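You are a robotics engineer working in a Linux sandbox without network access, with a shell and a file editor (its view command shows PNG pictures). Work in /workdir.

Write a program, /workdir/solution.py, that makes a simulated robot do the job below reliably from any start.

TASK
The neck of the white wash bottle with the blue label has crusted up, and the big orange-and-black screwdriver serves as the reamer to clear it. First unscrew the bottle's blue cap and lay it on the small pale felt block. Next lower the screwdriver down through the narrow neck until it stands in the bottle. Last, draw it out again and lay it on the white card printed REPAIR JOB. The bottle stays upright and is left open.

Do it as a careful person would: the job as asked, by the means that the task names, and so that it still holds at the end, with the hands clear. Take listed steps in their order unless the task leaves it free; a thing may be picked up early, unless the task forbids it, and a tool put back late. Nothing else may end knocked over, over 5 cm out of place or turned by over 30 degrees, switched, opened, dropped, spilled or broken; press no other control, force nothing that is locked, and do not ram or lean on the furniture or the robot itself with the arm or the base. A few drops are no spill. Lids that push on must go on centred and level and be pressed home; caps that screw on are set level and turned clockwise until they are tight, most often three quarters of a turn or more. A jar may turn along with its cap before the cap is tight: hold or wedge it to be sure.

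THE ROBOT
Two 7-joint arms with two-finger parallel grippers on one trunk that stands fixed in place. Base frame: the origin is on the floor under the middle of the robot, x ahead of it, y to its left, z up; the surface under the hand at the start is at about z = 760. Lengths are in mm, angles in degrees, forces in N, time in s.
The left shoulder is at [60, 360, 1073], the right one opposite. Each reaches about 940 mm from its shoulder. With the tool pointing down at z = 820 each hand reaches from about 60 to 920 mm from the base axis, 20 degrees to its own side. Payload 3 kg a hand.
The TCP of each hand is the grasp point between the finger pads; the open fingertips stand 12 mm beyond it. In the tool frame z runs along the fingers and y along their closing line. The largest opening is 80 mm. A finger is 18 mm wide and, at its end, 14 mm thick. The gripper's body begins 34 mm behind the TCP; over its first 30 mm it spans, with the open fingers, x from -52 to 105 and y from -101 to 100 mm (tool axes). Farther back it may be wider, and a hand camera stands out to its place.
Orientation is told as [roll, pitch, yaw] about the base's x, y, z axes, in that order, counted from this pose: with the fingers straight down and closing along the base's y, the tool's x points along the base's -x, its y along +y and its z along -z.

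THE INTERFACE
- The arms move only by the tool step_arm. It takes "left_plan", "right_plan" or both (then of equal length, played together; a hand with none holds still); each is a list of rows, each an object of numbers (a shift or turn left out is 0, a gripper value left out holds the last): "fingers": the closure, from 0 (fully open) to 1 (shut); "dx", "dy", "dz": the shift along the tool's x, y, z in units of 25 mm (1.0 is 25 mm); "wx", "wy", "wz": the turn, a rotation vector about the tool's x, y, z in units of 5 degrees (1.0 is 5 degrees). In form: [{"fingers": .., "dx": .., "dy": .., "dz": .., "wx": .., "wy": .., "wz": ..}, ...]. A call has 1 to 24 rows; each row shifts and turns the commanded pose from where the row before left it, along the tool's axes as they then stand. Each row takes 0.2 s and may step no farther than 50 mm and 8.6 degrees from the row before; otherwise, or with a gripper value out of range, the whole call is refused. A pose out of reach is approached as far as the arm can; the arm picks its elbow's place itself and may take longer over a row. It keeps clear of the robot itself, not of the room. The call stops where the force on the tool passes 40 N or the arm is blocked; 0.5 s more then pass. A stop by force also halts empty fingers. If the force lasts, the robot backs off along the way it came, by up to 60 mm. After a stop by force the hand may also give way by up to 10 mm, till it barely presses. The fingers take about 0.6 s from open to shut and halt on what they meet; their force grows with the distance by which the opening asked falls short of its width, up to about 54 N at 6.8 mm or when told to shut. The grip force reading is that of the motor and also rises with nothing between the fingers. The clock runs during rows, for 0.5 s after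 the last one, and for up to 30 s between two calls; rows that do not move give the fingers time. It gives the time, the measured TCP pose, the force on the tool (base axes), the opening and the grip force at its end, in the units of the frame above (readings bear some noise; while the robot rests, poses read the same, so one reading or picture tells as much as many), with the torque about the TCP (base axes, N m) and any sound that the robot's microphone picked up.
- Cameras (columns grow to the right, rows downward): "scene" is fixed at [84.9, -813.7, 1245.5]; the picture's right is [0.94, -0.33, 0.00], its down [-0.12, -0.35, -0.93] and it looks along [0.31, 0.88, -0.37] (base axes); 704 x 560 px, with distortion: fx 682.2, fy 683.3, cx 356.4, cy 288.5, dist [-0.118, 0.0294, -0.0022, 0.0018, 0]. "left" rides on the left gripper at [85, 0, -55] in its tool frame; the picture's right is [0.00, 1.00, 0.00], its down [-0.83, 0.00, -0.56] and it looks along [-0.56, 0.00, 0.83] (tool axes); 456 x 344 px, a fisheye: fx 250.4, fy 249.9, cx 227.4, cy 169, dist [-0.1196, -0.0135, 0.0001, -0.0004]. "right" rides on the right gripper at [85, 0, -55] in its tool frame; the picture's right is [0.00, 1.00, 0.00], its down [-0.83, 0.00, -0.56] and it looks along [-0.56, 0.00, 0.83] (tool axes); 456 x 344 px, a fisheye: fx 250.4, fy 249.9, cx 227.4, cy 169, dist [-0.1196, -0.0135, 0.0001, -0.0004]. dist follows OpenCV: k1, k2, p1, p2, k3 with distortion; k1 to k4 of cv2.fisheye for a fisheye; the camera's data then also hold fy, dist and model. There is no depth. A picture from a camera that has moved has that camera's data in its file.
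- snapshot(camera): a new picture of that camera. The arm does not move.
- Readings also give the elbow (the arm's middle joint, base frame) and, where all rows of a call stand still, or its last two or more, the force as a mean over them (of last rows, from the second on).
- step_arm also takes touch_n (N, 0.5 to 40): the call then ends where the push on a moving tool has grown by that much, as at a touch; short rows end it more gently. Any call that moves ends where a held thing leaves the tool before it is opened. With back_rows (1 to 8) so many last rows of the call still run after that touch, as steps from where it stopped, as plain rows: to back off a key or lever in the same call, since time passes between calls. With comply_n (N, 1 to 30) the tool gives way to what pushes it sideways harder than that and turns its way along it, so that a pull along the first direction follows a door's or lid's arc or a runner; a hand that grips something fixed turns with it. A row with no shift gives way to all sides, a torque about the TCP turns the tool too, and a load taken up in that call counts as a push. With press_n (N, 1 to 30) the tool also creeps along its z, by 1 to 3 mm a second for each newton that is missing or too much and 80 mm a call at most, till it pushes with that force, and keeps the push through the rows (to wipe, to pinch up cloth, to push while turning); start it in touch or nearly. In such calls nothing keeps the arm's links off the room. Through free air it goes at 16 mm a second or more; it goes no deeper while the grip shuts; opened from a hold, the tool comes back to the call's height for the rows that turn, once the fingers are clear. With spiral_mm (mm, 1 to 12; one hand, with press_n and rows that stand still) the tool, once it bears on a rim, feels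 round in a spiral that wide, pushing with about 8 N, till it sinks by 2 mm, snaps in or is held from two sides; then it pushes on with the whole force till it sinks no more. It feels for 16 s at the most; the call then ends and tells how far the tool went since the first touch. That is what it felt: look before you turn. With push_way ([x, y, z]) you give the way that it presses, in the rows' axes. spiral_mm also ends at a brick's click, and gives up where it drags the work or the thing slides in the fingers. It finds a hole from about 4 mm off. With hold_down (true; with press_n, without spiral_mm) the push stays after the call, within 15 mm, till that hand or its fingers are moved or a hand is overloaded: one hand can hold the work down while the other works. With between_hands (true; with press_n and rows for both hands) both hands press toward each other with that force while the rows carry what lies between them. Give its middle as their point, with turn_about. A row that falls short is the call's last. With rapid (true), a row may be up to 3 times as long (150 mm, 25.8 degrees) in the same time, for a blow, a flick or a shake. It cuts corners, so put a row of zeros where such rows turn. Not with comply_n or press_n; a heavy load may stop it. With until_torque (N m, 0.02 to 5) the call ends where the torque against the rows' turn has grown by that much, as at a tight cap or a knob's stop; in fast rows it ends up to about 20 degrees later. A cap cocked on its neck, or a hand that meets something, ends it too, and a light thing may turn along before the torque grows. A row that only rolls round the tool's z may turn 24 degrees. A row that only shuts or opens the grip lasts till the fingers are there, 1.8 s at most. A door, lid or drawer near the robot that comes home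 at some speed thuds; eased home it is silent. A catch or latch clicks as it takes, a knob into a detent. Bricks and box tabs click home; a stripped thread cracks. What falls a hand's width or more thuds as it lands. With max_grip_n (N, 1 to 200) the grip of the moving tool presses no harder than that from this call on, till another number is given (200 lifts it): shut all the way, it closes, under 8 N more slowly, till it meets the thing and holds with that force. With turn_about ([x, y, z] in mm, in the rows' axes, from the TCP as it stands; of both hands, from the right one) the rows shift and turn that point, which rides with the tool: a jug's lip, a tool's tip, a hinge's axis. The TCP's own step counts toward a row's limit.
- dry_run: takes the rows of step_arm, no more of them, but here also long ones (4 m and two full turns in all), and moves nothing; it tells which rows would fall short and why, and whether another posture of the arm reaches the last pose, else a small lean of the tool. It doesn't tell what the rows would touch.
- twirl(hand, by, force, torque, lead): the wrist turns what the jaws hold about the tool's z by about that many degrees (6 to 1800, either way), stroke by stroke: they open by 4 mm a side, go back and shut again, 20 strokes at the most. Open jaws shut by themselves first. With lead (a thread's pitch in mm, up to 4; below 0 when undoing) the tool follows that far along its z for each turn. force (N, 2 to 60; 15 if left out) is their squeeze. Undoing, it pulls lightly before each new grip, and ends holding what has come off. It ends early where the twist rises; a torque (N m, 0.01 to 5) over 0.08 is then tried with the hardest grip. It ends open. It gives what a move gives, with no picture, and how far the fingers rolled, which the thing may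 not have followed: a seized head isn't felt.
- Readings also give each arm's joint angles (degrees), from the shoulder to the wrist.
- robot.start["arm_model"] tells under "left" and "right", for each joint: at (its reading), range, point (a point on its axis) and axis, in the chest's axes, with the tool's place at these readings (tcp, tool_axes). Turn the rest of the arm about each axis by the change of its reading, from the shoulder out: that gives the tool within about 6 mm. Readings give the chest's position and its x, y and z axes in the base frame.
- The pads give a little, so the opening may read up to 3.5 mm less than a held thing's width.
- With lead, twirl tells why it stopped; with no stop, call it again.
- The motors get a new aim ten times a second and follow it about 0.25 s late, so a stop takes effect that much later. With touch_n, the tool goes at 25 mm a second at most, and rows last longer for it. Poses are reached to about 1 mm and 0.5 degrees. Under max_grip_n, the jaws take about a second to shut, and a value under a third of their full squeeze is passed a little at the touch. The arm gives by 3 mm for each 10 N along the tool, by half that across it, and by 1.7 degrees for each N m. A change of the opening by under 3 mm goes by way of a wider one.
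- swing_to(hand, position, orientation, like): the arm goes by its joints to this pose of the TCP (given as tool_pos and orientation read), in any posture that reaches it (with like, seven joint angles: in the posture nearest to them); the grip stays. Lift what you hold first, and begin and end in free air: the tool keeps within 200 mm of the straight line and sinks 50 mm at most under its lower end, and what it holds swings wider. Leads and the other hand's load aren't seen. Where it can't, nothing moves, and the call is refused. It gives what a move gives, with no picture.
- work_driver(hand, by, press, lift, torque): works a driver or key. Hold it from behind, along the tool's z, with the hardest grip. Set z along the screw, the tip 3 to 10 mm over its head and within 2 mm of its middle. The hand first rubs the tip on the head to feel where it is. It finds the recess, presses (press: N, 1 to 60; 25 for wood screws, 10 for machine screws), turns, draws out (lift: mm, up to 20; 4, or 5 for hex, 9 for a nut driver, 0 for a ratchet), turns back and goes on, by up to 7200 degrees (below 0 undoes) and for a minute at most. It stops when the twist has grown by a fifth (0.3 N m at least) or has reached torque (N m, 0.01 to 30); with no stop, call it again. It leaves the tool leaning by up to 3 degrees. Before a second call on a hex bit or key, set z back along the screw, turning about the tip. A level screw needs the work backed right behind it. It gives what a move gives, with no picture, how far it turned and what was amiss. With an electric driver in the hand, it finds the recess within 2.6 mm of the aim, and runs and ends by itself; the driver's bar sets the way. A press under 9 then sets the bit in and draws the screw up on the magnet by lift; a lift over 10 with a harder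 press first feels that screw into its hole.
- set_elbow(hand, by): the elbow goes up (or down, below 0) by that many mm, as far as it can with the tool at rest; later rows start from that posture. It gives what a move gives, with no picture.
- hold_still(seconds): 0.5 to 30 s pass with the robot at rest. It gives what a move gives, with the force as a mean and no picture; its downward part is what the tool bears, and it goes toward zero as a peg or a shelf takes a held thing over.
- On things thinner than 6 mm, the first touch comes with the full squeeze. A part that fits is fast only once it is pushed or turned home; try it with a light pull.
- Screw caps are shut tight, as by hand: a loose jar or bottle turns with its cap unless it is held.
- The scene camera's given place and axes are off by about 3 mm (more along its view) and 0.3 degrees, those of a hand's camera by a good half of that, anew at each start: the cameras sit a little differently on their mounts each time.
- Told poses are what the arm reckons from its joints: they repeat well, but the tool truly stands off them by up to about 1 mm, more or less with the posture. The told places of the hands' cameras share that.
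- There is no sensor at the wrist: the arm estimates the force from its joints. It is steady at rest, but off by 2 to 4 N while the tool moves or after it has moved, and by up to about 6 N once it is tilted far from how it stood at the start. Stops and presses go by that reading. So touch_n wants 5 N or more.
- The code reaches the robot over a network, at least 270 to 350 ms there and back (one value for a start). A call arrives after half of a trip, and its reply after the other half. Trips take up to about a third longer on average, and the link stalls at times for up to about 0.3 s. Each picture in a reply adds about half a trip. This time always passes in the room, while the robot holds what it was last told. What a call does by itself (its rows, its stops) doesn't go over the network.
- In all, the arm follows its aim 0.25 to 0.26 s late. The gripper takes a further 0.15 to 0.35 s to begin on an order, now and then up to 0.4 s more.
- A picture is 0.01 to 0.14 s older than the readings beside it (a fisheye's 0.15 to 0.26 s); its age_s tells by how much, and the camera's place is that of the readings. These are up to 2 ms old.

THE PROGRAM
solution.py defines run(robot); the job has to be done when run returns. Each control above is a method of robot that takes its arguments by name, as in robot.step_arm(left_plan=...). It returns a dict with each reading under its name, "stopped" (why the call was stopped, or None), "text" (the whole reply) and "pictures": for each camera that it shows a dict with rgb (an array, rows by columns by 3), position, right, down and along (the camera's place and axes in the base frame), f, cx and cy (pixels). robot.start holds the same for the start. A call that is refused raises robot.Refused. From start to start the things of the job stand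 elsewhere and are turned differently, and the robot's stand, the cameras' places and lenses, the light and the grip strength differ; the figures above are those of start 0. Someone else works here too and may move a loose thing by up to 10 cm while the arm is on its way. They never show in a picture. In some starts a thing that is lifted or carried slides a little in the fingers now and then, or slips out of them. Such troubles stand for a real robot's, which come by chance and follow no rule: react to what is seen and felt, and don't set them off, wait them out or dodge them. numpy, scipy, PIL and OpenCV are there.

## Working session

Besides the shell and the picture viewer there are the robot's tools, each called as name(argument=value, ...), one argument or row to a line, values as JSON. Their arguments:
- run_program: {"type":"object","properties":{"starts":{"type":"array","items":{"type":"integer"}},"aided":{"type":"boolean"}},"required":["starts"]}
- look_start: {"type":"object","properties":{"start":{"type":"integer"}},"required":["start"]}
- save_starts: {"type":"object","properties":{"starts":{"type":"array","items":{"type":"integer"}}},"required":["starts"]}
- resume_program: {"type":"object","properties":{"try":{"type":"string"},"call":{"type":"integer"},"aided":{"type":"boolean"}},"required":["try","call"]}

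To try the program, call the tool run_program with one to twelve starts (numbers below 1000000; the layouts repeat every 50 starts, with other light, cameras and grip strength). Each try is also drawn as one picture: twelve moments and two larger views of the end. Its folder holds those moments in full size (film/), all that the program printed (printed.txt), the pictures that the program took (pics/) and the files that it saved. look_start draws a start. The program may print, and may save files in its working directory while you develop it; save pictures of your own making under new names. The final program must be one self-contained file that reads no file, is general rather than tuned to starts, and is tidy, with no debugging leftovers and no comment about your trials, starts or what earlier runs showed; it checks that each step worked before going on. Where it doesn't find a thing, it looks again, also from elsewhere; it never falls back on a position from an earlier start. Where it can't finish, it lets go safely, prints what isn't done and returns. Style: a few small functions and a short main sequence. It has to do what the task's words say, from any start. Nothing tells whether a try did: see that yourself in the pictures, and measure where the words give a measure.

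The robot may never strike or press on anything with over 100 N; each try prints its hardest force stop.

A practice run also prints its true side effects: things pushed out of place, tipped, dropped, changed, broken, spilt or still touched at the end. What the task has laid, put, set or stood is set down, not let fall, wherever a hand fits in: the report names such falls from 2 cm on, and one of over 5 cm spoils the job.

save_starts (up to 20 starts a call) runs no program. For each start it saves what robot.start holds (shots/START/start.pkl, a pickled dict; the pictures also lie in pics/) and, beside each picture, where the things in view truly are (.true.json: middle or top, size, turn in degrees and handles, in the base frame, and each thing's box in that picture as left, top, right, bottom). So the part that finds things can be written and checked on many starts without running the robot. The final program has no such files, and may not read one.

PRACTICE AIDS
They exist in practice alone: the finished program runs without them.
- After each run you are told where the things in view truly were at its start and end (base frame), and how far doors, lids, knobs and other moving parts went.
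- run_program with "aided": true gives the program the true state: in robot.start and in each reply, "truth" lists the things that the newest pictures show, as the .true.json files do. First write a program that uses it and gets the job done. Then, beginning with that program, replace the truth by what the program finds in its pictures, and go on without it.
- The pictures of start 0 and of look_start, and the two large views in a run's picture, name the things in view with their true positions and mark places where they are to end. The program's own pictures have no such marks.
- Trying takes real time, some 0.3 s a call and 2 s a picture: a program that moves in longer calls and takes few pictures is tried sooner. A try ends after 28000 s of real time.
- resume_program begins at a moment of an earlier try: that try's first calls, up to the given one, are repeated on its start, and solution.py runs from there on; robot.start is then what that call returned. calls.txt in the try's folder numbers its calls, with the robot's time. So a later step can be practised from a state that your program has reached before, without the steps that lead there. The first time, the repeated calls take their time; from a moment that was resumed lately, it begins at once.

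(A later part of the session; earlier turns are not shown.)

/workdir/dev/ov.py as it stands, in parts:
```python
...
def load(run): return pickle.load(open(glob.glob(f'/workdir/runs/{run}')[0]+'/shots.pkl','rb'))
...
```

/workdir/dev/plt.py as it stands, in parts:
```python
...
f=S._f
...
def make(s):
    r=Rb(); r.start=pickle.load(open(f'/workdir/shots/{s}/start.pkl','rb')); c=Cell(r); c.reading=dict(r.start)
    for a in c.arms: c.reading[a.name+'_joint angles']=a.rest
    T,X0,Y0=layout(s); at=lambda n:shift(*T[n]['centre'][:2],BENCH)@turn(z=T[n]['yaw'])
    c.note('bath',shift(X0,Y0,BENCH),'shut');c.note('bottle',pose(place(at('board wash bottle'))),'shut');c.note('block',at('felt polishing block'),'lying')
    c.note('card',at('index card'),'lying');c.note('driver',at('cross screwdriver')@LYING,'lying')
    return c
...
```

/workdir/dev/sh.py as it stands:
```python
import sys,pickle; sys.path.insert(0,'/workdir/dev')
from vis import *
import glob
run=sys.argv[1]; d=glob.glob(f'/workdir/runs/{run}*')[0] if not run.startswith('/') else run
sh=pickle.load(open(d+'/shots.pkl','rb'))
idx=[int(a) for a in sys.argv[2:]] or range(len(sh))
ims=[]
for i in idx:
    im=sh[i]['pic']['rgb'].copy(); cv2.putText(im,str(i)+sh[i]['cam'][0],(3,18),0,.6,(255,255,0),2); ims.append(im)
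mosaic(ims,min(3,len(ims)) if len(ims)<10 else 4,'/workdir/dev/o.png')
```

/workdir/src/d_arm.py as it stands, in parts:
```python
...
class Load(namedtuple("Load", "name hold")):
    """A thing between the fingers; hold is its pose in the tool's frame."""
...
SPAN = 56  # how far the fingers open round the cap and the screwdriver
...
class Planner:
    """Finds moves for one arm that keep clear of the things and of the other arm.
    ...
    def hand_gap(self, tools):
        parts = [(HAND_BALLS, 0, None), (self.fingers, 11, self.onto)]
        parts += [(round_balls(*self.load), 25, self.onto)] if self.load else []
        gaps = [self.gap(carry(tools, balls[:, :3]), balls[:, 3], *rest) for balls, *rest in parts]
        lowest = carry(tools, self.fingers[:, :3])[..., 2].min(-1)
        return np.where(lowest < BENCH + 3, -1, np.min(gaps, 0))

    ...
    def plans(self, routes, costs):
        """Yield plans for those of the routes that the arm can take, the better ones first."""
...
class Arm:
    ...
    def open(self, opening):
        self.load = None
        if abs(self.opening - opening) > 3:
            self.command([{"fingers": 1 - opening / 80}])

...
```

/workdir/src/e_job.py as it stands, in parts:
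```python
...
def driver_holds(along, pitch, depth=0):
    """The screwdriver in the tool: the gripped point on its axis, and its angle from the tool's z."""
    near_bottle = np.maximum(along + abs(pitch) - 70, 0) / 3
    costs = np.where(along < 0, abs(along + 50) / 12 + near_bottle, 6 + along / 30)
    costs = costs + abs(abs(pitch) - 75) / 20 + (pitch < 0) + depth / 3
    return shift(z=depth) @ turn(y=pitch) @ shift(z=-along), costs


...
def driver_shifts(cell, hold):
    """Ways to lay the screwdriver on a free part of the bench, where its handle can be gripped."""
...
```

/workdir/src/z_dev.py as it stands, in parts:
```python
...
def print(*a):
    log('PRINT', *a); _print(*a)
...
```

View /workdir/dev/o.png

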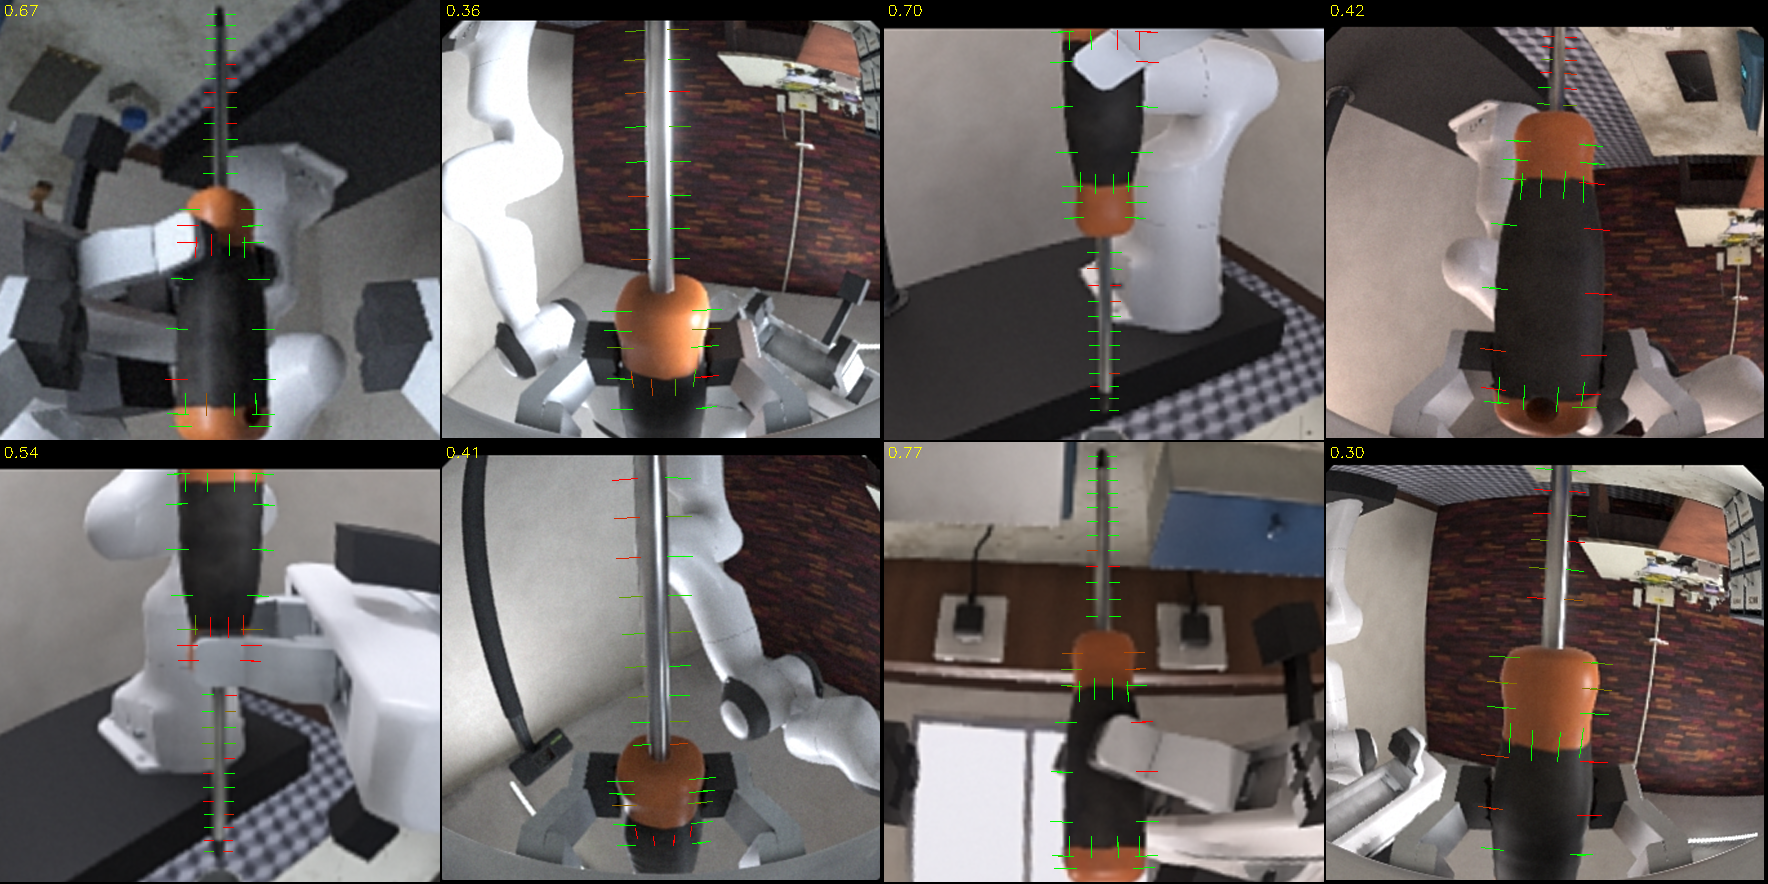

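run_program(
  starts=[102,66,68,76,78,81,82,55,58,70],
  aided=true,
)

```text
start 102: the program ran to its end; ended at 236 s after 108 calls; force stops 0; side effects: none; picture: runs/013_start102/film.png
truly, at the start (base frame, mm): board wash bottle middle [327.0, 142.0, 839.0], turned 144.0 degrees; felt polishing block middle [329.0, 328.0, 772.0], turned 22.0 degrees; cross screwdriver middle [420.0, 200.0, 775.0], turned 90.0 degrees; wash bottle top [327.0, 142.0, 764.0], turned 144.0 degrees; index card middle [331.0, -3.0, 761.0], turned -82.0 degrees; curing box lid middle [580.0, 390.0, 836.0], turned to -0.0 degrees (shut 0.0, open 105.0); ultrasonic bath lid middle [579.0, 120.0, 883.0], turned to -0.0 degrees (shut 0.0, open 105.0); clear glass guard middle [425.0, 400.0, 769.0], turned 87.0 degrees; gold phone middle [425.0, 400.0, 764.0], turned 87.0 degrees; curing box key middle [516.0, 360.0, 785.0], slid to -0.0 (shut 0.0, open 2.0); white UV curing box middle [580.0, 390.0, 794.0], turned 90.0 degrees; toothbrush middle [440.0, 600.0, 768.0], turned 90.0 degrees; blue screen heater middle [580.0, -150.0, 800.0], turned 90.0 degrees; battery charger key middle [533.0, 600.0, 782.0], slid to -0.0 (shut 0.0, open 2.0); blue bottle cap middle [327.0, 142.0, 913.0], turned 144.0 degrees; screen heater key middle [503.0, -180.0, 788.0], slid to -0.0 (shut 0.0, open 2.0)
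truly, at the end (base frame, mm): board wash bottle middle [327.0, 138.0, 839.0], turned 143.0 degrees; felt polishing block middle [329.0, 328.0, 772.0], turned 22.0 degrees; cross screwdriver middle [330.0, -4.0, 775.0], turned 102.0 degrees; wash bottle top [327.0, 138.0, 764.0], turned 143.0 degrees; index card middle [331.0, -3.0, 761.0], turned -82.0 degrees; ports drawer middle [727.0, -476.0, 944.0], slid to 0.0 (shut 0.0, open 95.0); mics drawer middle [727.0, -393.0, 944.0], slid to 0.0 (shut 0.0, open 95.0)
truly, parts that move: curing box lid turns from 0 (shut) to 105 (open) degrees: -0 at the start, -0 to -0 on the way, -0 at the end; ultrasonic bath lid turns from 0 (shut) to 105 (open) degrees: -0 at the start, -0 to -0 on the way, -0 at the end; curing box key slides from 0 (shut) to 2 (open) mm: -0 at the start, -0 to -0 on the way, -0 at the end; battery charger key slides from 0 (shut) to 2 (open) mm: -0 at the start, -0 to -0 on the way, -0 at the end; screen heater key slides from 0 (shut) to 2 (open) mm: -0 at the start, -0 to -0 on the way, -0 at the end; ultrasonic bath key slides from 0 (shut) to 2 (open) mm: -0 at the start, -0 to -0 on the way, -0 at the end; ports drawer slides from 0 (shut) to 95 (open) mm: 0 at the start, 0 to 0 on the way, 0 at the end; mics drawer slides from 0 (shut) to 95 (open) mm: 0 at the start, 0 to 0 on the way, 0 at the end
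stand_driver: the driver slipped out of the left hand

start 66: the program ran to its end; ended at 174 s after 66 calls; force stops 0; side effects: big driver is still touched; picture: runs/013_start66/film.png
truly, at the start (base frame, mm): board wash bottle middle [309.0, 96.0, 839.0], turned -2.0 degrees; felt polishing block middle [289.0, 333.0, 772.0], turned 71.0 degrees; cross screwdriver middle [370.0, 150.0, 775.0], turned 90.0 degrees; wash bottle top [309.0, 96.0, 764.0], turned -2.0 degrees; index card middle [295.0, -102.0, 761.0], turned 0.0 degrees; curing box lid middle [530.0, 340.0, 836.0], turned to -0.0 degrees (shut 0.0, open 105.0); ultrasonic bath lid middle [529.0, 70.0, 883.0], turned to -0.0 degrees (shut 0.0, open 105.0); white UV curing box middle [530.0, 340.0, 794.0], turned 90.0 degrees; blue screen heater plug middle [773.0, -200.0, 860.0], turned -90.0 degrees; blue screen heater middle [530.0, -200.0, 800.0], turned 90.0 degrees; steel ultrasonic bath plug middle [773.0, 70.0, 860.0], turned -90.0 degrees; steel ultrasonic bath middle [530.0, 70.0, 820.0], turned 90.0 degrees; white UV curing box plug middle [773.0, 340.0, 860.0], turned -90.0 degrees; clear glass guard middle [375.0, 350.0, 769.0], turned 87.0 degrees; gold phone middle [375.0, 350.0, 764.0], turned 87.0 degrees; blue bottle cap middle [309.0, 96.0, 913.0], turned -2.0 degrees
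truly, at the end (base frame, mm): board wash bottle middle [309.0, 96.0, 839.0], turned -3.0 degrees; felt polishing block middle [289.0, 333.0, 772.0], turned 71.0 degrees; cross screwdriver middle [508.0, 479.0, 1283.0], turned -165.0 degrees; wash bottle top [309.0, 96.0, 764.0], turned -3.0 degrees; index card middle [295.0, -102.0, 761.0], turned 0.0 degrees; mics drawer middle [677.0, -443.0, 944.0], slid to 0.0 (shut 0.0, open 95.0); ports drawer middle [677.0, -526.0, 944.0], slid to 0.0 (shut 0.0, open 95.0)
truly, parts that move: curing box lid turns from 0 (shut) to 105 (open) degrees: -0 at the start, -0 to -0 on the way, -0 at the end; ultrasonic bath lid turns from 0 (shut) to 105 (open) degrees: -0 at the start, -0 to -0 on the way, -0 at the end; mics drawer slides from 0 (shut) to 95 (open) mm: 0 at the start, 0 to 0 on the way, 0 at the end; ports drawer slides from 0 (shut) to 95 (open) mm: 0 at the start, 0 to 0 on the way, 0 at the end; battery charger key slides from 0 (shut) to 2 (open) mm: -0 at the start, -0 to -0 on the way, -0 at the end; curing box key slides from 0 (shut) to 2 (open) mm: -0 at the start, -0 to -0 on the way, -0 at the end; ultrasonic bath key slides from 0 (shut) to 2 (open) mm: -0 at the start, -0 to -0 on the way, -0 at the end; screen heater key slides from 0 (shut) to 2 (open) mm: -0 at the start, -0 to -0 on the way, -0 at the end
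stand_driver: there is no way to free the handle
stand_driver: there is no way to free the handle
stand_driver: there is no way to free the handle
stand_driver: there is no way to free the handle
stand_driver: there is no way to free the handle
stand_driver: there is no way to free the handle
Not done: stand_driver

start 68: the program ran to its end; ended at 221 s after 96 calls; force stops 0; side effects: none; picture: runs/013_start68/film.png
truly, at the start (base frame, mm): board wash bottle middle [322.0, 165.0, 839.0], turned -65.0 degrees; felt polishing block middle [318.0, 276.0, 772.0], turned -112.0 degrees; cross screwdriver middle [431.0, 90.0, 775.0], turned -78.0 degrees; wash bottle top [322.0, 165.0, 764.0], turned -65.0 degrees; index card middle [321.0, -13.0, 761.0], turned -76.0 degrees; ultrasonic bath lid middle [579.0, 70.0, 883.0], turned to -0.0 degrees (shut 0.0, open 105.0); curing box lid middle [580.0, 340.0, 836.0], turned to -0.0 degrees (shut 0.0, open 105.0); blue bottle cap middle [322.0, 165.0, 913.0], turned -65.0 degrees; blue screen heater middle [580.0, -200.0, 800.0], turned 90.0 degrees; curing box key middle [516.0, 310.0, 785.0], slid to -0.0 (shut 0.0, open 2.0); white UV curing box middle [580.0, 340.0, 794.0], turned 90.0 degrees; ultrasonic bath key middle [526.0, 40.0, 787.0], slid to -0.0 (shut 0.0, open 2.0); steel ultrasonic bath middle [580.0, 70.0, 820.0], turned 90.0 degrees; clear glass guard middle [425.0, 350.0, 769.0], turned 87.0 degrees; screen heater key middle [503.0, -230.0, 788.0], slid to -0.0 (shut 0.0, open 2.0); gold phone middle [425.0, 350.0, 764.0], turned 87.0 degrees
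truly, at the end (base frame, mm): board wash bottle middle [321.0, 164.0, 839.0], turned -64.0 degrees; felt polishing block middle [318.0, 276.0, 772.0], turned -112.0 degrees; cross screwdriver middle [322.0, 4.0, 774.0], turned 102.0 degrees; wash bottle top [321.0, 164.0, 764.0], turned -64.0 degrees; index card middle [321.0, -13.0, 761.0], turned -76.0 degrees; mics drawer middle [727.0, -444.0, 944.0], slid to 0.0 (shut 0.0, open 95.0); ports drawer middle [727.0, -527.0, 944.0], slid to 0.0 (shut 0.0, open 95.0)
truly, parts that move: ultrasonic bath lid turns from 0 (shut) to 105 (open) degrees: -0 at the start, -0 to -0 on the way, -0 at the end; curing box lid turns from 0 (shut) to 105 (open) degrees: -0 at the start, -0 to -0 on the way, -0 at the end; curing box key slides from 0 (shut) to 2 (open) mm: -0 at the start, -0 to -0 on the way, -0 at the end; ultrasonic bath key slides from 0 (shut) to 2 (open) mm: -0 at the start, -0 to -0 on the way, -0 at the end; screen heater key slides from 0 (shut) to 2 (open) mm: -0 at the start, -0 to -0 on the way, -0 at the end; battery charger key slides from 0 (shut) to 2 (open) mm: -0 at the start, -0 to -0 on the way, -0 at the end; mics drawer slides from 0 (shut) to 95 (open) mm: 0 at the start, 0 to 0 on the way, 0 at the end; ports drawer slides from 0 (shut) to 95 (open) mm: 0 at the start, 0 to 0 on the way, 0 at the end

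start 76: the program ran to its end; ended at 235 s after 111 calls; force stops 0; side effects: none; picture: runs/013_start76/film.png
truly, at the start (base frame, mm): board wash bottle middle [493.0, -88.0, 839.0], turned 42.0 degrees; felt polishing block middle [345.0, 156.0, 772.0], turned 46.0 degrees; cross screwdriver middle [493.0, 137.0, 775.0], turned 84.0 degrees; wash bottle top [493.0, -88.0, 764.0], turned 42.0 degrees; index card middle [378.0, 23.0, 761.0], turned 77.0 degrees; blue bottle cap middle [493.0, -88.0, 913.0], turned 42.0 degrees; ultrasonic bath lid middle [629.0, 70.0, 883.0], turned to -0.0 degrees (shut 0.0, open 105.0); screen heater key middle [554.0, -230.0, 788.0], slid to -0.0 (shut 0.0, open 2.0); cracked screen middle [465.0, -230.0, 768.0], turned 94.0 degrees; curing box lid middle [630.0, 340.0, 836.0], turned to -0.0 degrees (shut 0.0, open 105.0); blue screen heater middle [630.0, -200.0, 800.0], turned 90.0 degrees; red broken phone middle [465.0, -230.0, 763.0], turned 94.0 degrees; steel ultrasonic bath middle [630.0, 70.0, 820.0], turned 90.0 degrees; curing box key middle [566.0, 310.0, 785.0], slid to -0.0 (shut 0.0, open 2.0); white UV curing box middle [630.0, 340.0, 794.0], turned 90.0 degrees; steel ultrasonic bath plug middle [873.0, 70.0, 860.0], turned -90.0 degrees
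truly, at the end (base frame, mm): board wash bottle middle [493.0, -91.0, 839.0], turned 44.0 degrees; felt polishing block middle [345.0, 156.0, 772.0], turned 46.0 degrees; cross screwdriver middle [376.0, 6.0, 778.0], turned -101.0 degrees; wash bottle top [493.0, -91.0, 764.0], turned 44.0 degrees; index card middle [378.0, 23.0, 761.0], turned 77.0 degrees; mics drawer middle [777.0, -443.0, 944.0], slid to 0.0 (shut 0.0, open 95.0)
truly, parts that move: ultrasonic bath lid turns from 0 (shut) to 105 (open) degrees: -0 at the start, -0 to -0 on the way, -0 at the end; screen heater key slides from 0 (shut) to 2 (open) mm: -0 at the start, -0 to -0 on the way, -0 at the end; curing box lid turns from 0 (shut) to 105 (open) degrees: -0 at the start, -0 to -0 on the way, -0 at the end; curing box key slides from 0 (shut) to 2 (open) mm: -0 at the start, -0 to -0 on the way, -0 at the end; ultrasonic bath key slides from 0 (shut) to 2 (open) mm: -0 at the start, -0 to -0 on the way, -0 at the end; battery charger key slides from 0 (shut) to 2 (open) mm: -0 at the start, -0 to -0 on the way, -0 at the end; mics drawer slides from 0 (shut) to 95 (open) mm: 0 at the start, 0 to 0 on the way, 0 at the end; top bench drawer slides from 0 (shut) to 360 (open) mm: 0 at the start, 0 to 0 on the way, 0 at the end
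lay_cap: it found no way there; nothing moved
lay_cap: the cap did not come to rest where it should

start 78: the program ran to its end; ended at 243 s after 108 calls; force stops 0; side effects: none; picture: runs/013_start78/film.png
truly, at the start (base frame, mm): board wash bottle middle [295.0, 17.0, 839.0], turned -119.0 degrees; felt polishing block middle [244.0, 395.0, 772.0], turned 6.0 degrees; cross screwdriver middle [322.0, 123.0, 775.0], turned 20.0 degrees; wash bottle top [295.0, 17.0, 764.0], turned -119.0 degrees; index card middle [285.0, -120.0, 761.0], turned 90.0 degrees; mics drawer middle [677.0, -443.0, 944.0], slid to 0.0 (shut 0.0, open 95.0); curing box lid middle [530.0, 340.0, 836.0], turned to -0.0 degrees (shut 0.0, open 105.0); blue screen heater middle [530.0, -200.0, 800.0], turned 90.0 degrees; ultrasonic bath lid middle [529.0, 70.0, 883.0], turned to -0.0 degrees (shut 0.0, open 105.0); blue screen heater plug middle [773.0, -200.0, 860.0], turned -90.0 degrees; cameras drawer middle [677.0, -443.0, 866.0], slid to 0.0 (shut 0.0, open 95.0); ports drawer middle [677.0, -526.0, 944.0], slid to 0.0 (shut 0.0, open 95.0); white UV curing box middle [530.0, 340.0, 794.0], turned 90.0 degrees; screen heater key middle [454.0, -230.0, 788.0], slid to -0.0 (shut 0.0, open 2.0); grey spares cabinet middle [682.0, -485.0, 880.0], turned 90.0 degrees; blue screen heater cord middle [699.0, -191.0, 775.0]
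truly, at the end (base frame, mm): board wash bottle middle [295.0, 18.0, 839.0], turned -118.0 degrees; felt polishing block middle [244.0, 395.0, 772.0], turned 6.0 degrees; cross screwdriver middle [300.0, -106.0, 777.0], turned 43.0 degrees; wash bottle top [295.0, 18.0, 764.0], turned -118.0 degrees; index card middle [285.0, -120.0, 761.0], turned 90.0 degrees; mics drawer middle [677.0, -443.0, 944.0], slid to 0.0 (shut 0.0, open 95.0); ports drawer middle [677.0, -526.0, 944.0], slid to 0.0 (shut 0.0, open 95.0)
truly, parts that move: mics drawer slides from 0 (shut) to 95 (open) mm: 0 at the start, 0 to 0 on the way, 0 at the end; curing box lid turns from 0 (shut) to 105 (open) degrees: -0 at the start, -0 to -0 on the way, -0 at the end; ultrasonic bath lid turns from 0 (shut) to 105 (open) degrees: -0 at the start, -0 to -0 on the way, -0 at the end; cameras drawer slides from 0 (shut) to 95 (open) mm: 0 at the start, 0 to 0 on the way, 0 at the end; ports drawer slides from 0 (shut) to 95 (open) mm: 0 at the start, 0 to 0 on the way, 0 at the end; screen heater key slides from 0 (shut) to 2 (open) mm: -0 at the start, -0 to -0 on the way, -0 at the end; ultrasonic bath key slides from 0 (shut) to 2 (open) mm: -0 at the start, -0 to -0 on the way, -0 at the end; curing box key slides from 0 (shut) to 2 (open) mm: -0 at the start, -0 to -0 on the way, -0 at the end
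lay_cap: it found no way there; nothing moved

start 81: the program ran to its end; ended at 217 s after 95 calls; force stops 0; side effects: none; picture: runs/013_start81/film.png
truly, at the start (base frame, mm): board wash bottle middle [265.0, 94.0, 839.0], turned 37.0 degrees; felt polishing block middle [240.0, -19.0, 772.0], turned -104.0 degrees; cross screwdriver middle [374.0, 63.0, 775.0], turned 102.0 degrees; wash bottle top [265.0, 94.0, 764.0], turned 37.0 degrees; index card middle [285.0, -120.0, 761.0], turned 90.0 degrees; curing box lid middle [530.0, 340.0, 836.0], turned to -0.0 degrees (shut 0.0, open 105.0); blue screen heater middle [530.0, -200.0, 800.0], turned 90.0 degrees; white UV curing box middle [530.0, 340.0, 794.0], turned 90.0 degrees; screen heater key middle [454.0, -230.0, 788.0], slid to -0.0 (shut 0.0, open 2.0); ultrasonic bath lid middle [529.0, 70.0, 883.0], turned to -0.0 degrees (shut 0.0, open 105.0); curing box key middle [466.0, 310.0, 785.0], slid to -0.0 (shut 0.0, open 2.0); clear glass guard middle [375.0, 350.0, 769.0], turned 87.0 degrees; blue screen heater plug middle [773.0, -200.0, 860.0], turned -90.0 degrees; cracked screen middle [365.0, -230.0, 768.0], turned 94.0 degrees; gold phone middle [375.0, 350.0, 764.0], turned 87.0 degrees; white UV curing box plug middle [773.0, 340.0, 860.0], turned -90.0 degrees
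truly, at the end (base frame, mm): board wash bottle middle [265.0, 94.0, 839.0], turned 37.0 degrees; felt polishing block middle [240.0, -19.0, 772.0], turned -104.0 degrees; cross screwdriver middle [284.0, -138.0, 774.0], turned -93.0 degrees; wash bottle top [265.0, 94.0, 764.0], turned 37.0 degrees; index card middle [284.0, -120.0, 761.0], turned 90.0 degrees; mics drawer middle [677.0, -443.0, 944.0], slid to 0.0 (shut 0.0, open 95.0); ports drawer middle [677.0, -526.0, 944.0], slid to 0.0 (shut 0.0, open 95.0)
truly, parts that move: curing box lid turns from 0 (shut) to 105 (open) degrees: -0 at the start, -0 to -0 on the way, -0 at the end; screen heater key slides from 0 (shut) to 2 (open) mm: -0 at the start, -0 to -0 on the way, -0 at the end; ultrasonic bath lid turns from 0 (shut) to 105 (open) degrees: -0 at the start, -0 to -0 on the way, -0 at the end; curing box key slides from 0 (shut) to 2 (open) mm: -0 at the start, -0 to -0 on the way, -0 at the end; battery charger key slides from 0 (shut) to 2 (open) mm: -0 at the start, -0 to -0 on the way, -0 at the end; mics drawer slides from 0 (shut) to 95 (open) mm: 0 at the start, 0 to 0 on the way, 0 at the end; ports drawer slides from 0 (shut) to 95 (open) mm: 0 at the start, 0 to 0 on the way, 0 at the end; ultrasonic bath key slides from 0 (shut) to 2 (open) mm: -0 at the start, -0 to -0 on the way, -0 at the end

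start 82: the program ran to its end; ended at 277 s after 133 calls; force stops 0; side effects: none; picture: runs/013_start82/film.png
truly, at the start (base frame, mm): board wash bottle middle [298.0, 136.0, 839.0], turned -8.0 degrees; felt polishing block middle [306.0, 431.0, 772.0], turned -104.0 degrees; cross screwdriver middle [416.0, 133.0, 775.0], turned -111.0 degrees; wash bottle top [298.0, 136.0, 764.0], turned -8.0 degrees; index card middle [320.0, -130.0, 761.0], turned 87.0 degrees; curing box lid middle [580.0, 390.0, 836.0], turned to -0.0 degrees (shut 0.0, open 105.0); curing box key middle [516.0, 360.0, 785.0], slid to -0.0 (shut 0.0, open 2.0); white UV curing box middle [580.0, 390.0, 794.0], turned 90.0 degrees; clear glass guard middle [425.0, 400.0, 769.0], turned 87.0 degrees; gold phone middle [425.0, 400.0, 764.0], turned 87.0 degrees; ultrasonic bath lid middle [579.0, 120.0, 883.0], turned to -0.0 degrees (shut 0.0, open 105.0); battery charger key middle [533.0, 600.0, 782.0], slid to -0.0 (shut 0.0, open 2.0); toothbrush middle [440.0, 600.0, 768.0], turned 90.0 degrees; blue screen heater middle [580.0, -150.0, 800.0], turned 90.0 degrees; screen heater key middle [503.0, -180.0, 788.0], slid to -0.0 (shut 0.0, open 2.0); black battery charger middle [580.0, 630.0, 782.0], turned 90.0 degrees
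truly, at the end (base frame, mm): board wash bottle middle [297.0, 137.0, 839.0], turned -5.0 degrees; felt polishing block middle [306.0, 430.0, 772.0], turned -104.0 degrees; cross screwdriver middle [321.0, -113.0, 778.0], turned 85.0 degrees; wash bottle top [297.0, 137.0, 764.0], turned -5.0 degrees; index card middle [320.0, -130.0, 761.0], turned 87.0 degrees; ports drawer middle [727.0, -477.0, 944.0], slid to 0.0 (shut 0.0, open 95.0); mics drawer middle [727.0, -394.0, 944.0], slid to 0.0 (shut 0.0, open 95.0)
truly, parts that move: curing box lid turns from 0 (shut) to 105 (open) degrees: -0 at the start, -0 to -0 on the way, -0 at the end; curing box key slides from 0 (shut) to 2 (open) mm: -0 at the start, -0 to -0 on the way, -0 at the end; ultrasonic bath lid turns from 0 (shut) to 105 (open) degrees: -0 at the start, -0 to -0 on the way, -0 at the end; battery charger key slides from 0 (shut) to 2 (open) mm: -0 at the start, -0 to -0 on the way, -0 at the end; screen heater key slides from 0 (shut) to 2 (open) mm: -0 at the start, -0 to -0 on the way, -0 at the end; ultrasonic bath key slides from 0 (shut) to 2 (open) mm: -0 at the start, -0 to -0 on the way, -0 at the end; ports drawer slides from 0 (shut) to 95 (open) mm: 0 at the start, 0 to 0 on the way, 0 at the end; mics drawer slides from 0 (shut) to 95 (open) mm: 0 at the start, 0 to 0 on the way, 0 at the end
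lay_cap: the cap did not come to rest where it should
lay_cap: the cap did not come to rest where it should
stand_driver: the driver did not come to rest where it should

start 55: the program ran to its end; ended at 230 s after 104 calls; force stops 0; side effects: none; picture: runs/013_start55/film.png
truly, at the start (base frame, mm): board wash bottle middle [342.0, 82.0, 839.0], turned -71.0 degrees; felt polishing block middle [297.0, 260.0, 772.0], turned 153.0 degrees; cross screwdriver middle [434.0, 183.0, 775.0], turned -95.0 degrees; wash bottle top [342.0, 82.0, 764.0], turned -71.0 degrees; index card middle [335.0, -70.0, 761.0], turned 90.0 degrees; curing box lid middle [580.0, 390.0, 836.0], turned to -0.0 degrees (shut 0.0, open 105.0); blue screen heater middle [580.0, -150.0, 800.0], turned 90.0 degrees; screen heater key middle [503.0, -180.0, 788.0], slid to -0.0 (shut 0.0, open 2.0); mics drawer middle [727.0, -393.0, 944.0], slid to 0.0 (shut 0.0, open 95.0); white UV curing box middle [580.0, 390.0, 794.0], turned 90.0 degrees; ultrasonic bath lid middle [579.0, 120.0, 883.0], turned to -0.0 degrees (shut 0.0, open 105.0); clear glass guard middle [425.0, 400.0, 769.0], turned 87.0 degrees; gold phone middle [425.0, 400.0, 764.0], turned 87.0 degrees; blue bottle cap middle [342.0, 82.0, 913.0], turned -71.0 degrees; cracked screen middle [415.0, -180.0, 768.0], turned 94.0 degrees; blue screen heater plug middle [823.0, -150.0, 860.0], turned -90.0 degrees
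truly, at the end (base frame, mm): board wash bottle middle [342.0, 82.0, 839.0], turned -71.0 degrees; felt polishing block middle [297.0, 260.0, 772.0], turned 153.0 degrees; cross screwdriver middle [328.0, -87.0, 773.0], turned -120.0 degrees; wash bottle top [342.0, 82.0, 764.0], turned -71.0 degrees; index card middle [335.0, -69.0, 761.0], turned 90.0 degrees; ports drawer middle [727.0, -476.0, 944.0], slid to 0.0 (shut 0.0, open 95.0); mics drawer middle [727.0, -393.0, 944.0], slid to 0.0 (shut 0.0, open 95.0)
truly, parts that move: curing box lid turns from 0 (shut) to 105 (open) degrees: -0 at the start, -0 to -0 on the way, -0 at the end; screen heater key slides from 0 (shut) to 2 (open) mm: -0 at the start, -0 to -0 on the way, -0 at the end; mics drawer slides from 0 (shut) to 95 (open) mm: 0 at the start, 0 to 0 on the way, 0 at the end; ultrasonic bath lid turns from 0 (shut) to 105 (open) degrees: -0 at the start, -0 to -0 on the way, -0 at the end; ports drawer slides from 0 (shut) to 95 (open) mm: 0 at the start, 0 to 0 on the way, 0 at the end; curing box key slides from 0 (shut) to 2 (open) mm: -0 at the start, -0 to -0 on the way, -0 at the end; battery charger key slides from 0 (shut) to 2 (open) mm: -0 at the start, -0 to -0 on the way, -0 at the end; ultrasonic bath key slides from 0 (shut) to 2 (open) mm: -0 at the start, -0 to -0 on the way, -0 at the end

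start 58: the program ran to its end; ended at 240 s after 105 calls; force stops 0; side effects: none; picture: runs/013_start58/film.png
truly, at the start (base frame, mm): board wash bottle middle [466.0, -20.0, 839.0], turned 69.0 degrees; felt polishing block middle [345.0, 365.0, 772.0], turned 77.0 degrees; cross screwdriver middle [454.0, 210.0, 775.0], turned -21.0 degrees; wash bottle top [466.0, -20.0, 764.0], turned 69.0 degrees; index card middle [385.0, -70.0, 761.0], turned 90.0 degrees; ultrasonic bath lid middle [629.0, 120.0, 883.0], turned to -0.0 degrees (shut 0.0, open 105.0); blue bottle cap middle [466.0, -20.0, 913.0], turned 69.0 degrees; curing box lid middle [630.0, 390.0, 836.0], turned to -0.0 degrees (shut 0.0, open 105.0); steel ultrasonic bath middle [630.0, 120.0, 820.0], turned 90.0 degrees; curing box key middle [566.0, 360.0, 785.0], slid to -0.0 (shut 0.0, open 2.0); mics drawer middle [777.0, -393.0, 944.0], slid to 0.0 (shut 0.0, open 95.0); ultrasonic bath key middle [576.0, 90.0, 787.0], slid to -0.0 (shut 0.0, open 2.0); white UV curing box middle [630.0, 390.0, 794.0], turned 90.0 degrees; clear glass guard middle [475.0, 400.0, 769.0], turned 87.0 degrees; gold phone middle [475.0, 400.0, 764.0], turned 87.0 degrees; ports drawer middle [777.0, -476.0, 944.0], slid to 0.0 (shut 0.0, open 95.0)
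truly, at the end (base frame, mm): board wash bottle middle [467.0, -20.0, 839.0], turned 74.0 degrees; felt polishing block middle [345.0, 365.0, 772.0], turned 77.0 degrees; cross screwdriver middle [395.0, -53.0, 774.0], turned 54.0 degrees; wash bottle top [467.0, -20.0, 764.0], turned 74.0 degrees; index card middle [385.0, -69.0, 761.0], turned 90.0 degrees; ports drawer middle [777.0, -476.0, 944.0], slid to 0.0 (shut 0.0, open 95.0)
truly, parts that move: ultrasonic bath lid turns from 0 (shut) to 105 (open) degrees: -0 at the start, -0 to -0 on the way, -0 at the end; curing box lid turns from 0 (shut) to 105 (open) degrees: -0 at the start, -0 to -0 on the way, -0 at the end; curing box key slides from 0 (shut) to 2 (open) mm: -0 at the start, -0 to -0 on the way, -0 at the end; mics drawer slides from 0 (shut) to 95 (open) mm: 0 at the start, 0 to 0 on the way, 0 at the end; ultrasonic bath key slides from 0 (shut) to 2 (open) mm: -0 at the start, -0 to -0 on the way, -0 at the end; ports drawer slides from 0 (shut) to 95 (open) mm: 0 at the start, 0 to 0 on the way, 0 at the end; battery charger key slides from 0 (shut) to 2 (open) mm: -0 at the start, -0 to -0 on the way, -0 at the end; screen heater key slides from 0 (shut) to 2 (open) mm: -0 at the start, -0 to -0 on the way, -0 at the end

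start 70: the program ran to its end; ended at 235 s after 102 calls; force stops 0; side effects: none; picture: runs/013_start70/film.png
truly, at the start (base frame, mm): board wash bottle middle [376.0, 23.0, 839.0], turned -139.0 degrees; felt polishing block middle [275.0, 56.0, 772.0], turned 142.0 degrees; cross screwdriver middle [360.0, 139.0, 775.0], turned 8.0 degrees; wash bottle top [376.0, 23.0, 764.0], turned -139.0 degrees; index card middle [285.0, -70.0, 761.0], turned 90.0 degrees; ultrasonic bath lid middle [529.0, 120.0, 883.0], turned to -0.0 degrees (shut 0.0, open 105.0); curing box lid middle [530.0, 390.0, 836.0], turned to -0.0 degrees (shut 0.0, open 105.0); blue screen heater middle [530.0, -150.0, 800.0], turned 90.0 degrees; blue bottle cap middle [376.0, 23.0, 913.0], turned -139.0 degrees; mics drawer middle [677.0, -394.0, 944.0], slid to 0.0 (shut 0.0, open 95.0); screen heater key middle [453.0, -180.0, 788.0], slid to -0.0 (shut 0.0, open 2.0); steel ultrasonic bath middle [530.0, 120.0, 820.0], turned 90.0 degrees; blue screen heater plug middle [773.0, -150.0, 860.0], turned -90.0 degrees; white UV curing box middle [530.0, 390.0, 794.0], turned 90.0 degrees; cameras drawer middle [677.0, -394.0, 866.0], slid to 0.0 (shut 0.0, open 95.0); blue screen heater cord middle [699.0, -142.0, 775.0]
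truly, at the end (base frame, mm): board wash bottle middle [376.0, 22.0, 839.0], turned -141.0 degrees; felt polishing block middle [275.0, 56.0, 772.0], turned 142.0 degrees; cross screwdriver middle [275.0, -85.0, 774.0], turned -105.0 degrees; wash bottle top [376.0, 22.0, 764.0], turned -141.0 degrees; index card middle [285.0, -70.0, 761.0], turned 90.0 degrees; ports drawer middle [677.0, -477.0, 944.0], slid to 0.0 (shut 0.0, open 95.0); mics drawer middle [677.0, -394.0, 944.0], slid to 0.0 (shut 0.0, open 95.0)
truly, parts that move: ultrasonic bath lid turns from 0 (shut) to 105 (open) degrees: -0 at the start, -0 to -0 on the way, -0 at the end; curing box lid turns from 0 (shut) to 105 (open) degrees: -0 at the start, -0 to -0 on the way, -0 at the end; mics drawer slides from 0 (shut) to 95 (open) mm: 0 at the start, 0 to 0 on the way, 0 at the end; screen heater key slides from 0 (shut) to 2 (open) mm: -0 at the start, -0 to -0 on the way, -0 at the end; cameras drawer slides from 0 (shut) to 95 (open) mm: 0 at the start, 0 to 0 on the way, 0 at the end; ports drawer slides from 0 (shut) to 95 (open) mm: 0 at the start, 0 to 0 on the way, 0 at the end; curing box key slides from 0 (shut) to 2 (open) mm: -0 at the start, -0 to -0 on the way, -0 at the end; battery charger key slides from 0 (shut) to 2 (open) mm: -0 at the start, -0 to -0 on the way, -0 at the end
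```

```bash
cd /workdir; for s in 102 76 78 82; do echo "== $s"; grep -B5 -A1 -E "PRINT" runs/013_start$s/log.txt | cut -c7-135 | grep -v '^$'; done; grep -E "TRUTH" runs/013_*/log.txt | awk '{print $1,$5}' | sort | uniq -c | tr '\n' ';' | sed 's/runs.013_//g; s/.log.txt//g; s/  */ /g'
```

```text
== 102
   err [-3.2, -0.7, 0.0]
slide L [411 116 861] miss 1.13 0.20 [22 22 26 127 -39 77 -17] F [-1 -1 1] 
slide L [411 116 781] miss 0.79 0.22 [24 34 22 124 -45 72 -11] F [0 -1 1] 
grip left 32.00
slide L [411 116 971] miss 51.87 0.60 [21 14 27 127 -35 81 -22] F [-1 -1 1] stopped in row 7 (left hand): the held thing left the
PRINT stand_driver: the driver slipped out of the left hand
enter L cost 7.20 [376.6 185.9 1011.6 | -0 -162 -0] gap 85.21 links 72.94 [7 -19 18 145 13 71 16]
== 76
look 7 R t 91.80
recognise bottle open 0.65 [496.7 -89.4 760.0 | 0 0 90] 1
   err [3.7, 1.6, 0.0]
step lay_cap 91.80
swing L [244 116 1104] [50 -17 34 144 -44 107 7] off 0.76 
PRINT lay_cap: it found no way there; nothing moved
swing L [476 472 1278] [-14 -25 -1 115 -0 85 0] off 0.80 
   err [1.0, 4.6, 0.0]
slide R [346 161 874] miss 0.94 0.61 [10 38 54 115 -41 48 -183] F [-2 0 0] 
slide R [346 161 806] miss 0.85 0.55 [16 45 46 114 -49 43 -179] F [-0 0 1] 
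slide R [346 161 794] miss 1.73 0.15 [17 46 45 113 -49 42 -178] F [-1 -0 4] 
lower right False -4.30
PRINT lay_cap: the cap did not come to rest where it should
slide R [346 161 874] miss 2.78 0.40 [11 38 53 115 -42 48 -182] F [-2 1 -1] 
== 78
look 7 R t 100.90
recognise bottle open 0.65 [295.8 19.2 760.0 | 0 0 90] 1
   err [0.8, 1.2, 0.0]
step lay_cap 100.90
swing R [440 25 1158] [-36 24 100 106 -40 88 -143] off 1.16 
PRINT lay_cap: it found no way there; nothing moved
swing R [520 -127 1099] [-27 7 64 110 -26 87 -96] off 2.40 
== 82
   err [-1.4, 4.4, -0.0]
slide R [305 432 878] miss 0.62 0.62 [48 72 51 53 -50 60 -185] F [-0 -0 1] 
slide R [305 432 809] miss 0.68 0.65 [50 78 48 50 -51 54 -184] F [0 -0 2] 
slide R [305 432 797] miss 2.89 0.22 [50 80 48 49 -51 54 -185] F [0 -1 4] 
lower right False -3.24
PRINT lay_cap: the cap did not come to rest where it should
slide R [305 432 878] miss 2.38 0.28 [48 72 50 54 -49 58 -184] F [1 -0 -0] 
   err [-0.9, 3.9, -0.0]
slide R [305 431 878] miss 0.63 0.65 [47 73 52 52 -49 60 -187] F [0 -0 1] 
slide R [305 431 809] miss 0.49 0.57 [49 79 49 50 -50 55 -189] F [0 -1 0] 
slide R [305 431 797] miss 2.63 0.36 [50 80 48 49 -51 54 -188] F [0 -1 5] 
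lower right False -3.44
PRINT lay_cap: the cap did not come to rest where it should
slide R [305 431 878] miss 2.97 0.25 [47 72 50 54 -48 59 -187] F [1 -0 0] 
gauge L [297.6 136.1 1038.7 | -47 173 2] 0.43 hold [-32.4 2.5 -2.5 | -3 -93 0] was [-32.2 1.7 -0.9 | -2 -92 1]
   true {'centre': [298.0, 135.0, 1040.0], 'size': [204.0, 34.0, 31.0], 'yaw': 38.0, 'tilt': 88, 'foot_top_z': [937.0, 1142.0], '
slide L [296 132 1072] miss 1.04 0.37 [11 2 0 139 52 120 28] F [-0 -5 -2] 
slide L [296 132 956] miss 95.89 0.35 [11 5 0 139 51 118 26] F [-1 -5 -1] stopped in row 6 (left hand): the force on the tool cha
lower left True 101.89
PRINT stand_driver: the driver did not come to rest where it should
slide L [296 132 1072] miss 0.33 0.30 [11 2 0 139 52 120 28] F [-0 -5 -3] 
 1 start102: card; 1 start58: driver; 1 start68: driver; 1 start76: driver; 1 start81: card;
```

```bash
cd /workdir && sed -n '/step stand_driver/,$p' runs/013_start66/log.txt | cut -c7-150 | head -14; cat > dev/w2.py <<'E'
from plt import *
c=make(16); sh=pickle.load(open('/workdir/runs/013_start66/shots.pkl','rb')); s=sh[-1]
c.things=dict(s['things']); c.last=dict(c.things); c.states=dict(s['states'])
for n,t in c.things.items(): print(n,f(t))
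for along,pitch in ((15,81),(35,81),(55,81),(75,81),(15,-81),(55,-81)):
    hold=driver_holds(along,pitch,1)[0]; w=driver_shifts(c,hold); ok=np.isfinite(w.costs)
    pl=Planner(c.arms[0],SPAN,Load('driver',hold),'bench')
    print(along,pitch,ok.sum(),np.round(pl.hand_gap(w.routes[ok,2])),next(pl.plans(w.routes,w.costs),None) is not None)
E
cd dev; python w2.py
```

```text
step stand_driver 143.40
slide R [290 329 969] miss 1.00 0.13 [37 50 51 77 -39 71 -190] F [0 0 -1] 
swing R [527 97 1064] [19 25 35 90 -26 76 -126] off 1.17 
swing R [596 -216 1182] [2 -0 17 103 -13 80 -63] off 0.27 
swing R [476 -472 1278] [-14 -25 -1 115 -0 85 0] off 0.70 
enter L cost 12.85 [365.8 180.3 776.1 | -124 -124 -7] gap 9.91 links 45.17 [41 14 -11 160 -16 10 -44]
swing L [366 180 966] [42 -23 -10 159 -12 48 -49] off 0.60 
look 11 L t 159.90
recognise driver lying 0.32 [367.2 148.9 773.0 | -72 -71 -68] 1
   err [-2.8, -1.1, 0.0]
slide L [362 183 856] miss 0.53 0.12 [40 -5 -10 163 -14 26 -47] F [-1 -1 2] 
look 12 L t 162.40
recognise driver lying 0.27 [367.8 148.9 773.0 | -72 -71 -68] 1
   err [-2.2, -1.1, 0.0]
stand [0.0 0.0 0.0 | 0 0 0]
bath [531.5 66.6 760.0 | 0 0 0]
bottle [307.5 94.6 760.0 | 0 0 90]
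block [287.1 334.8 760.0 | 0 0 69]
driver [367.2 148.9 773.0 | -72 -71 -68]
card [295.6 -106.5 760.0 | 0 0 -0]
cap [286.1 334.5 785.0 | 0 0 0]
15 81 11 [-1. -1. -1. -1. -1. -1. -1. -1. -1. -1. -1.] False
35 81 11 [-1. -1. -1. -1. -1. -1. -1. -1. -1. -1. -1.] False
55 81 11 [-1. -1. -1. -1. -1. -1. -1. -1. -1. -1. -1.] False
75 81 11 [-1. -1. -1. -1. -1. -1. -1. -1. -1. -1. -1.] False
15 -81 11 [-1. -1. -1. -1. -1. -1. -1. -1. -1. -1. -1.] False
55 -81 11 [-1. -1. -1. -1. -1. -1. -1. -1. -1. -1. -1.] False
```

```bash
cd /workdir && python dev/sh.py 013_start66 1 2 3 
```

```text
(no output)
```

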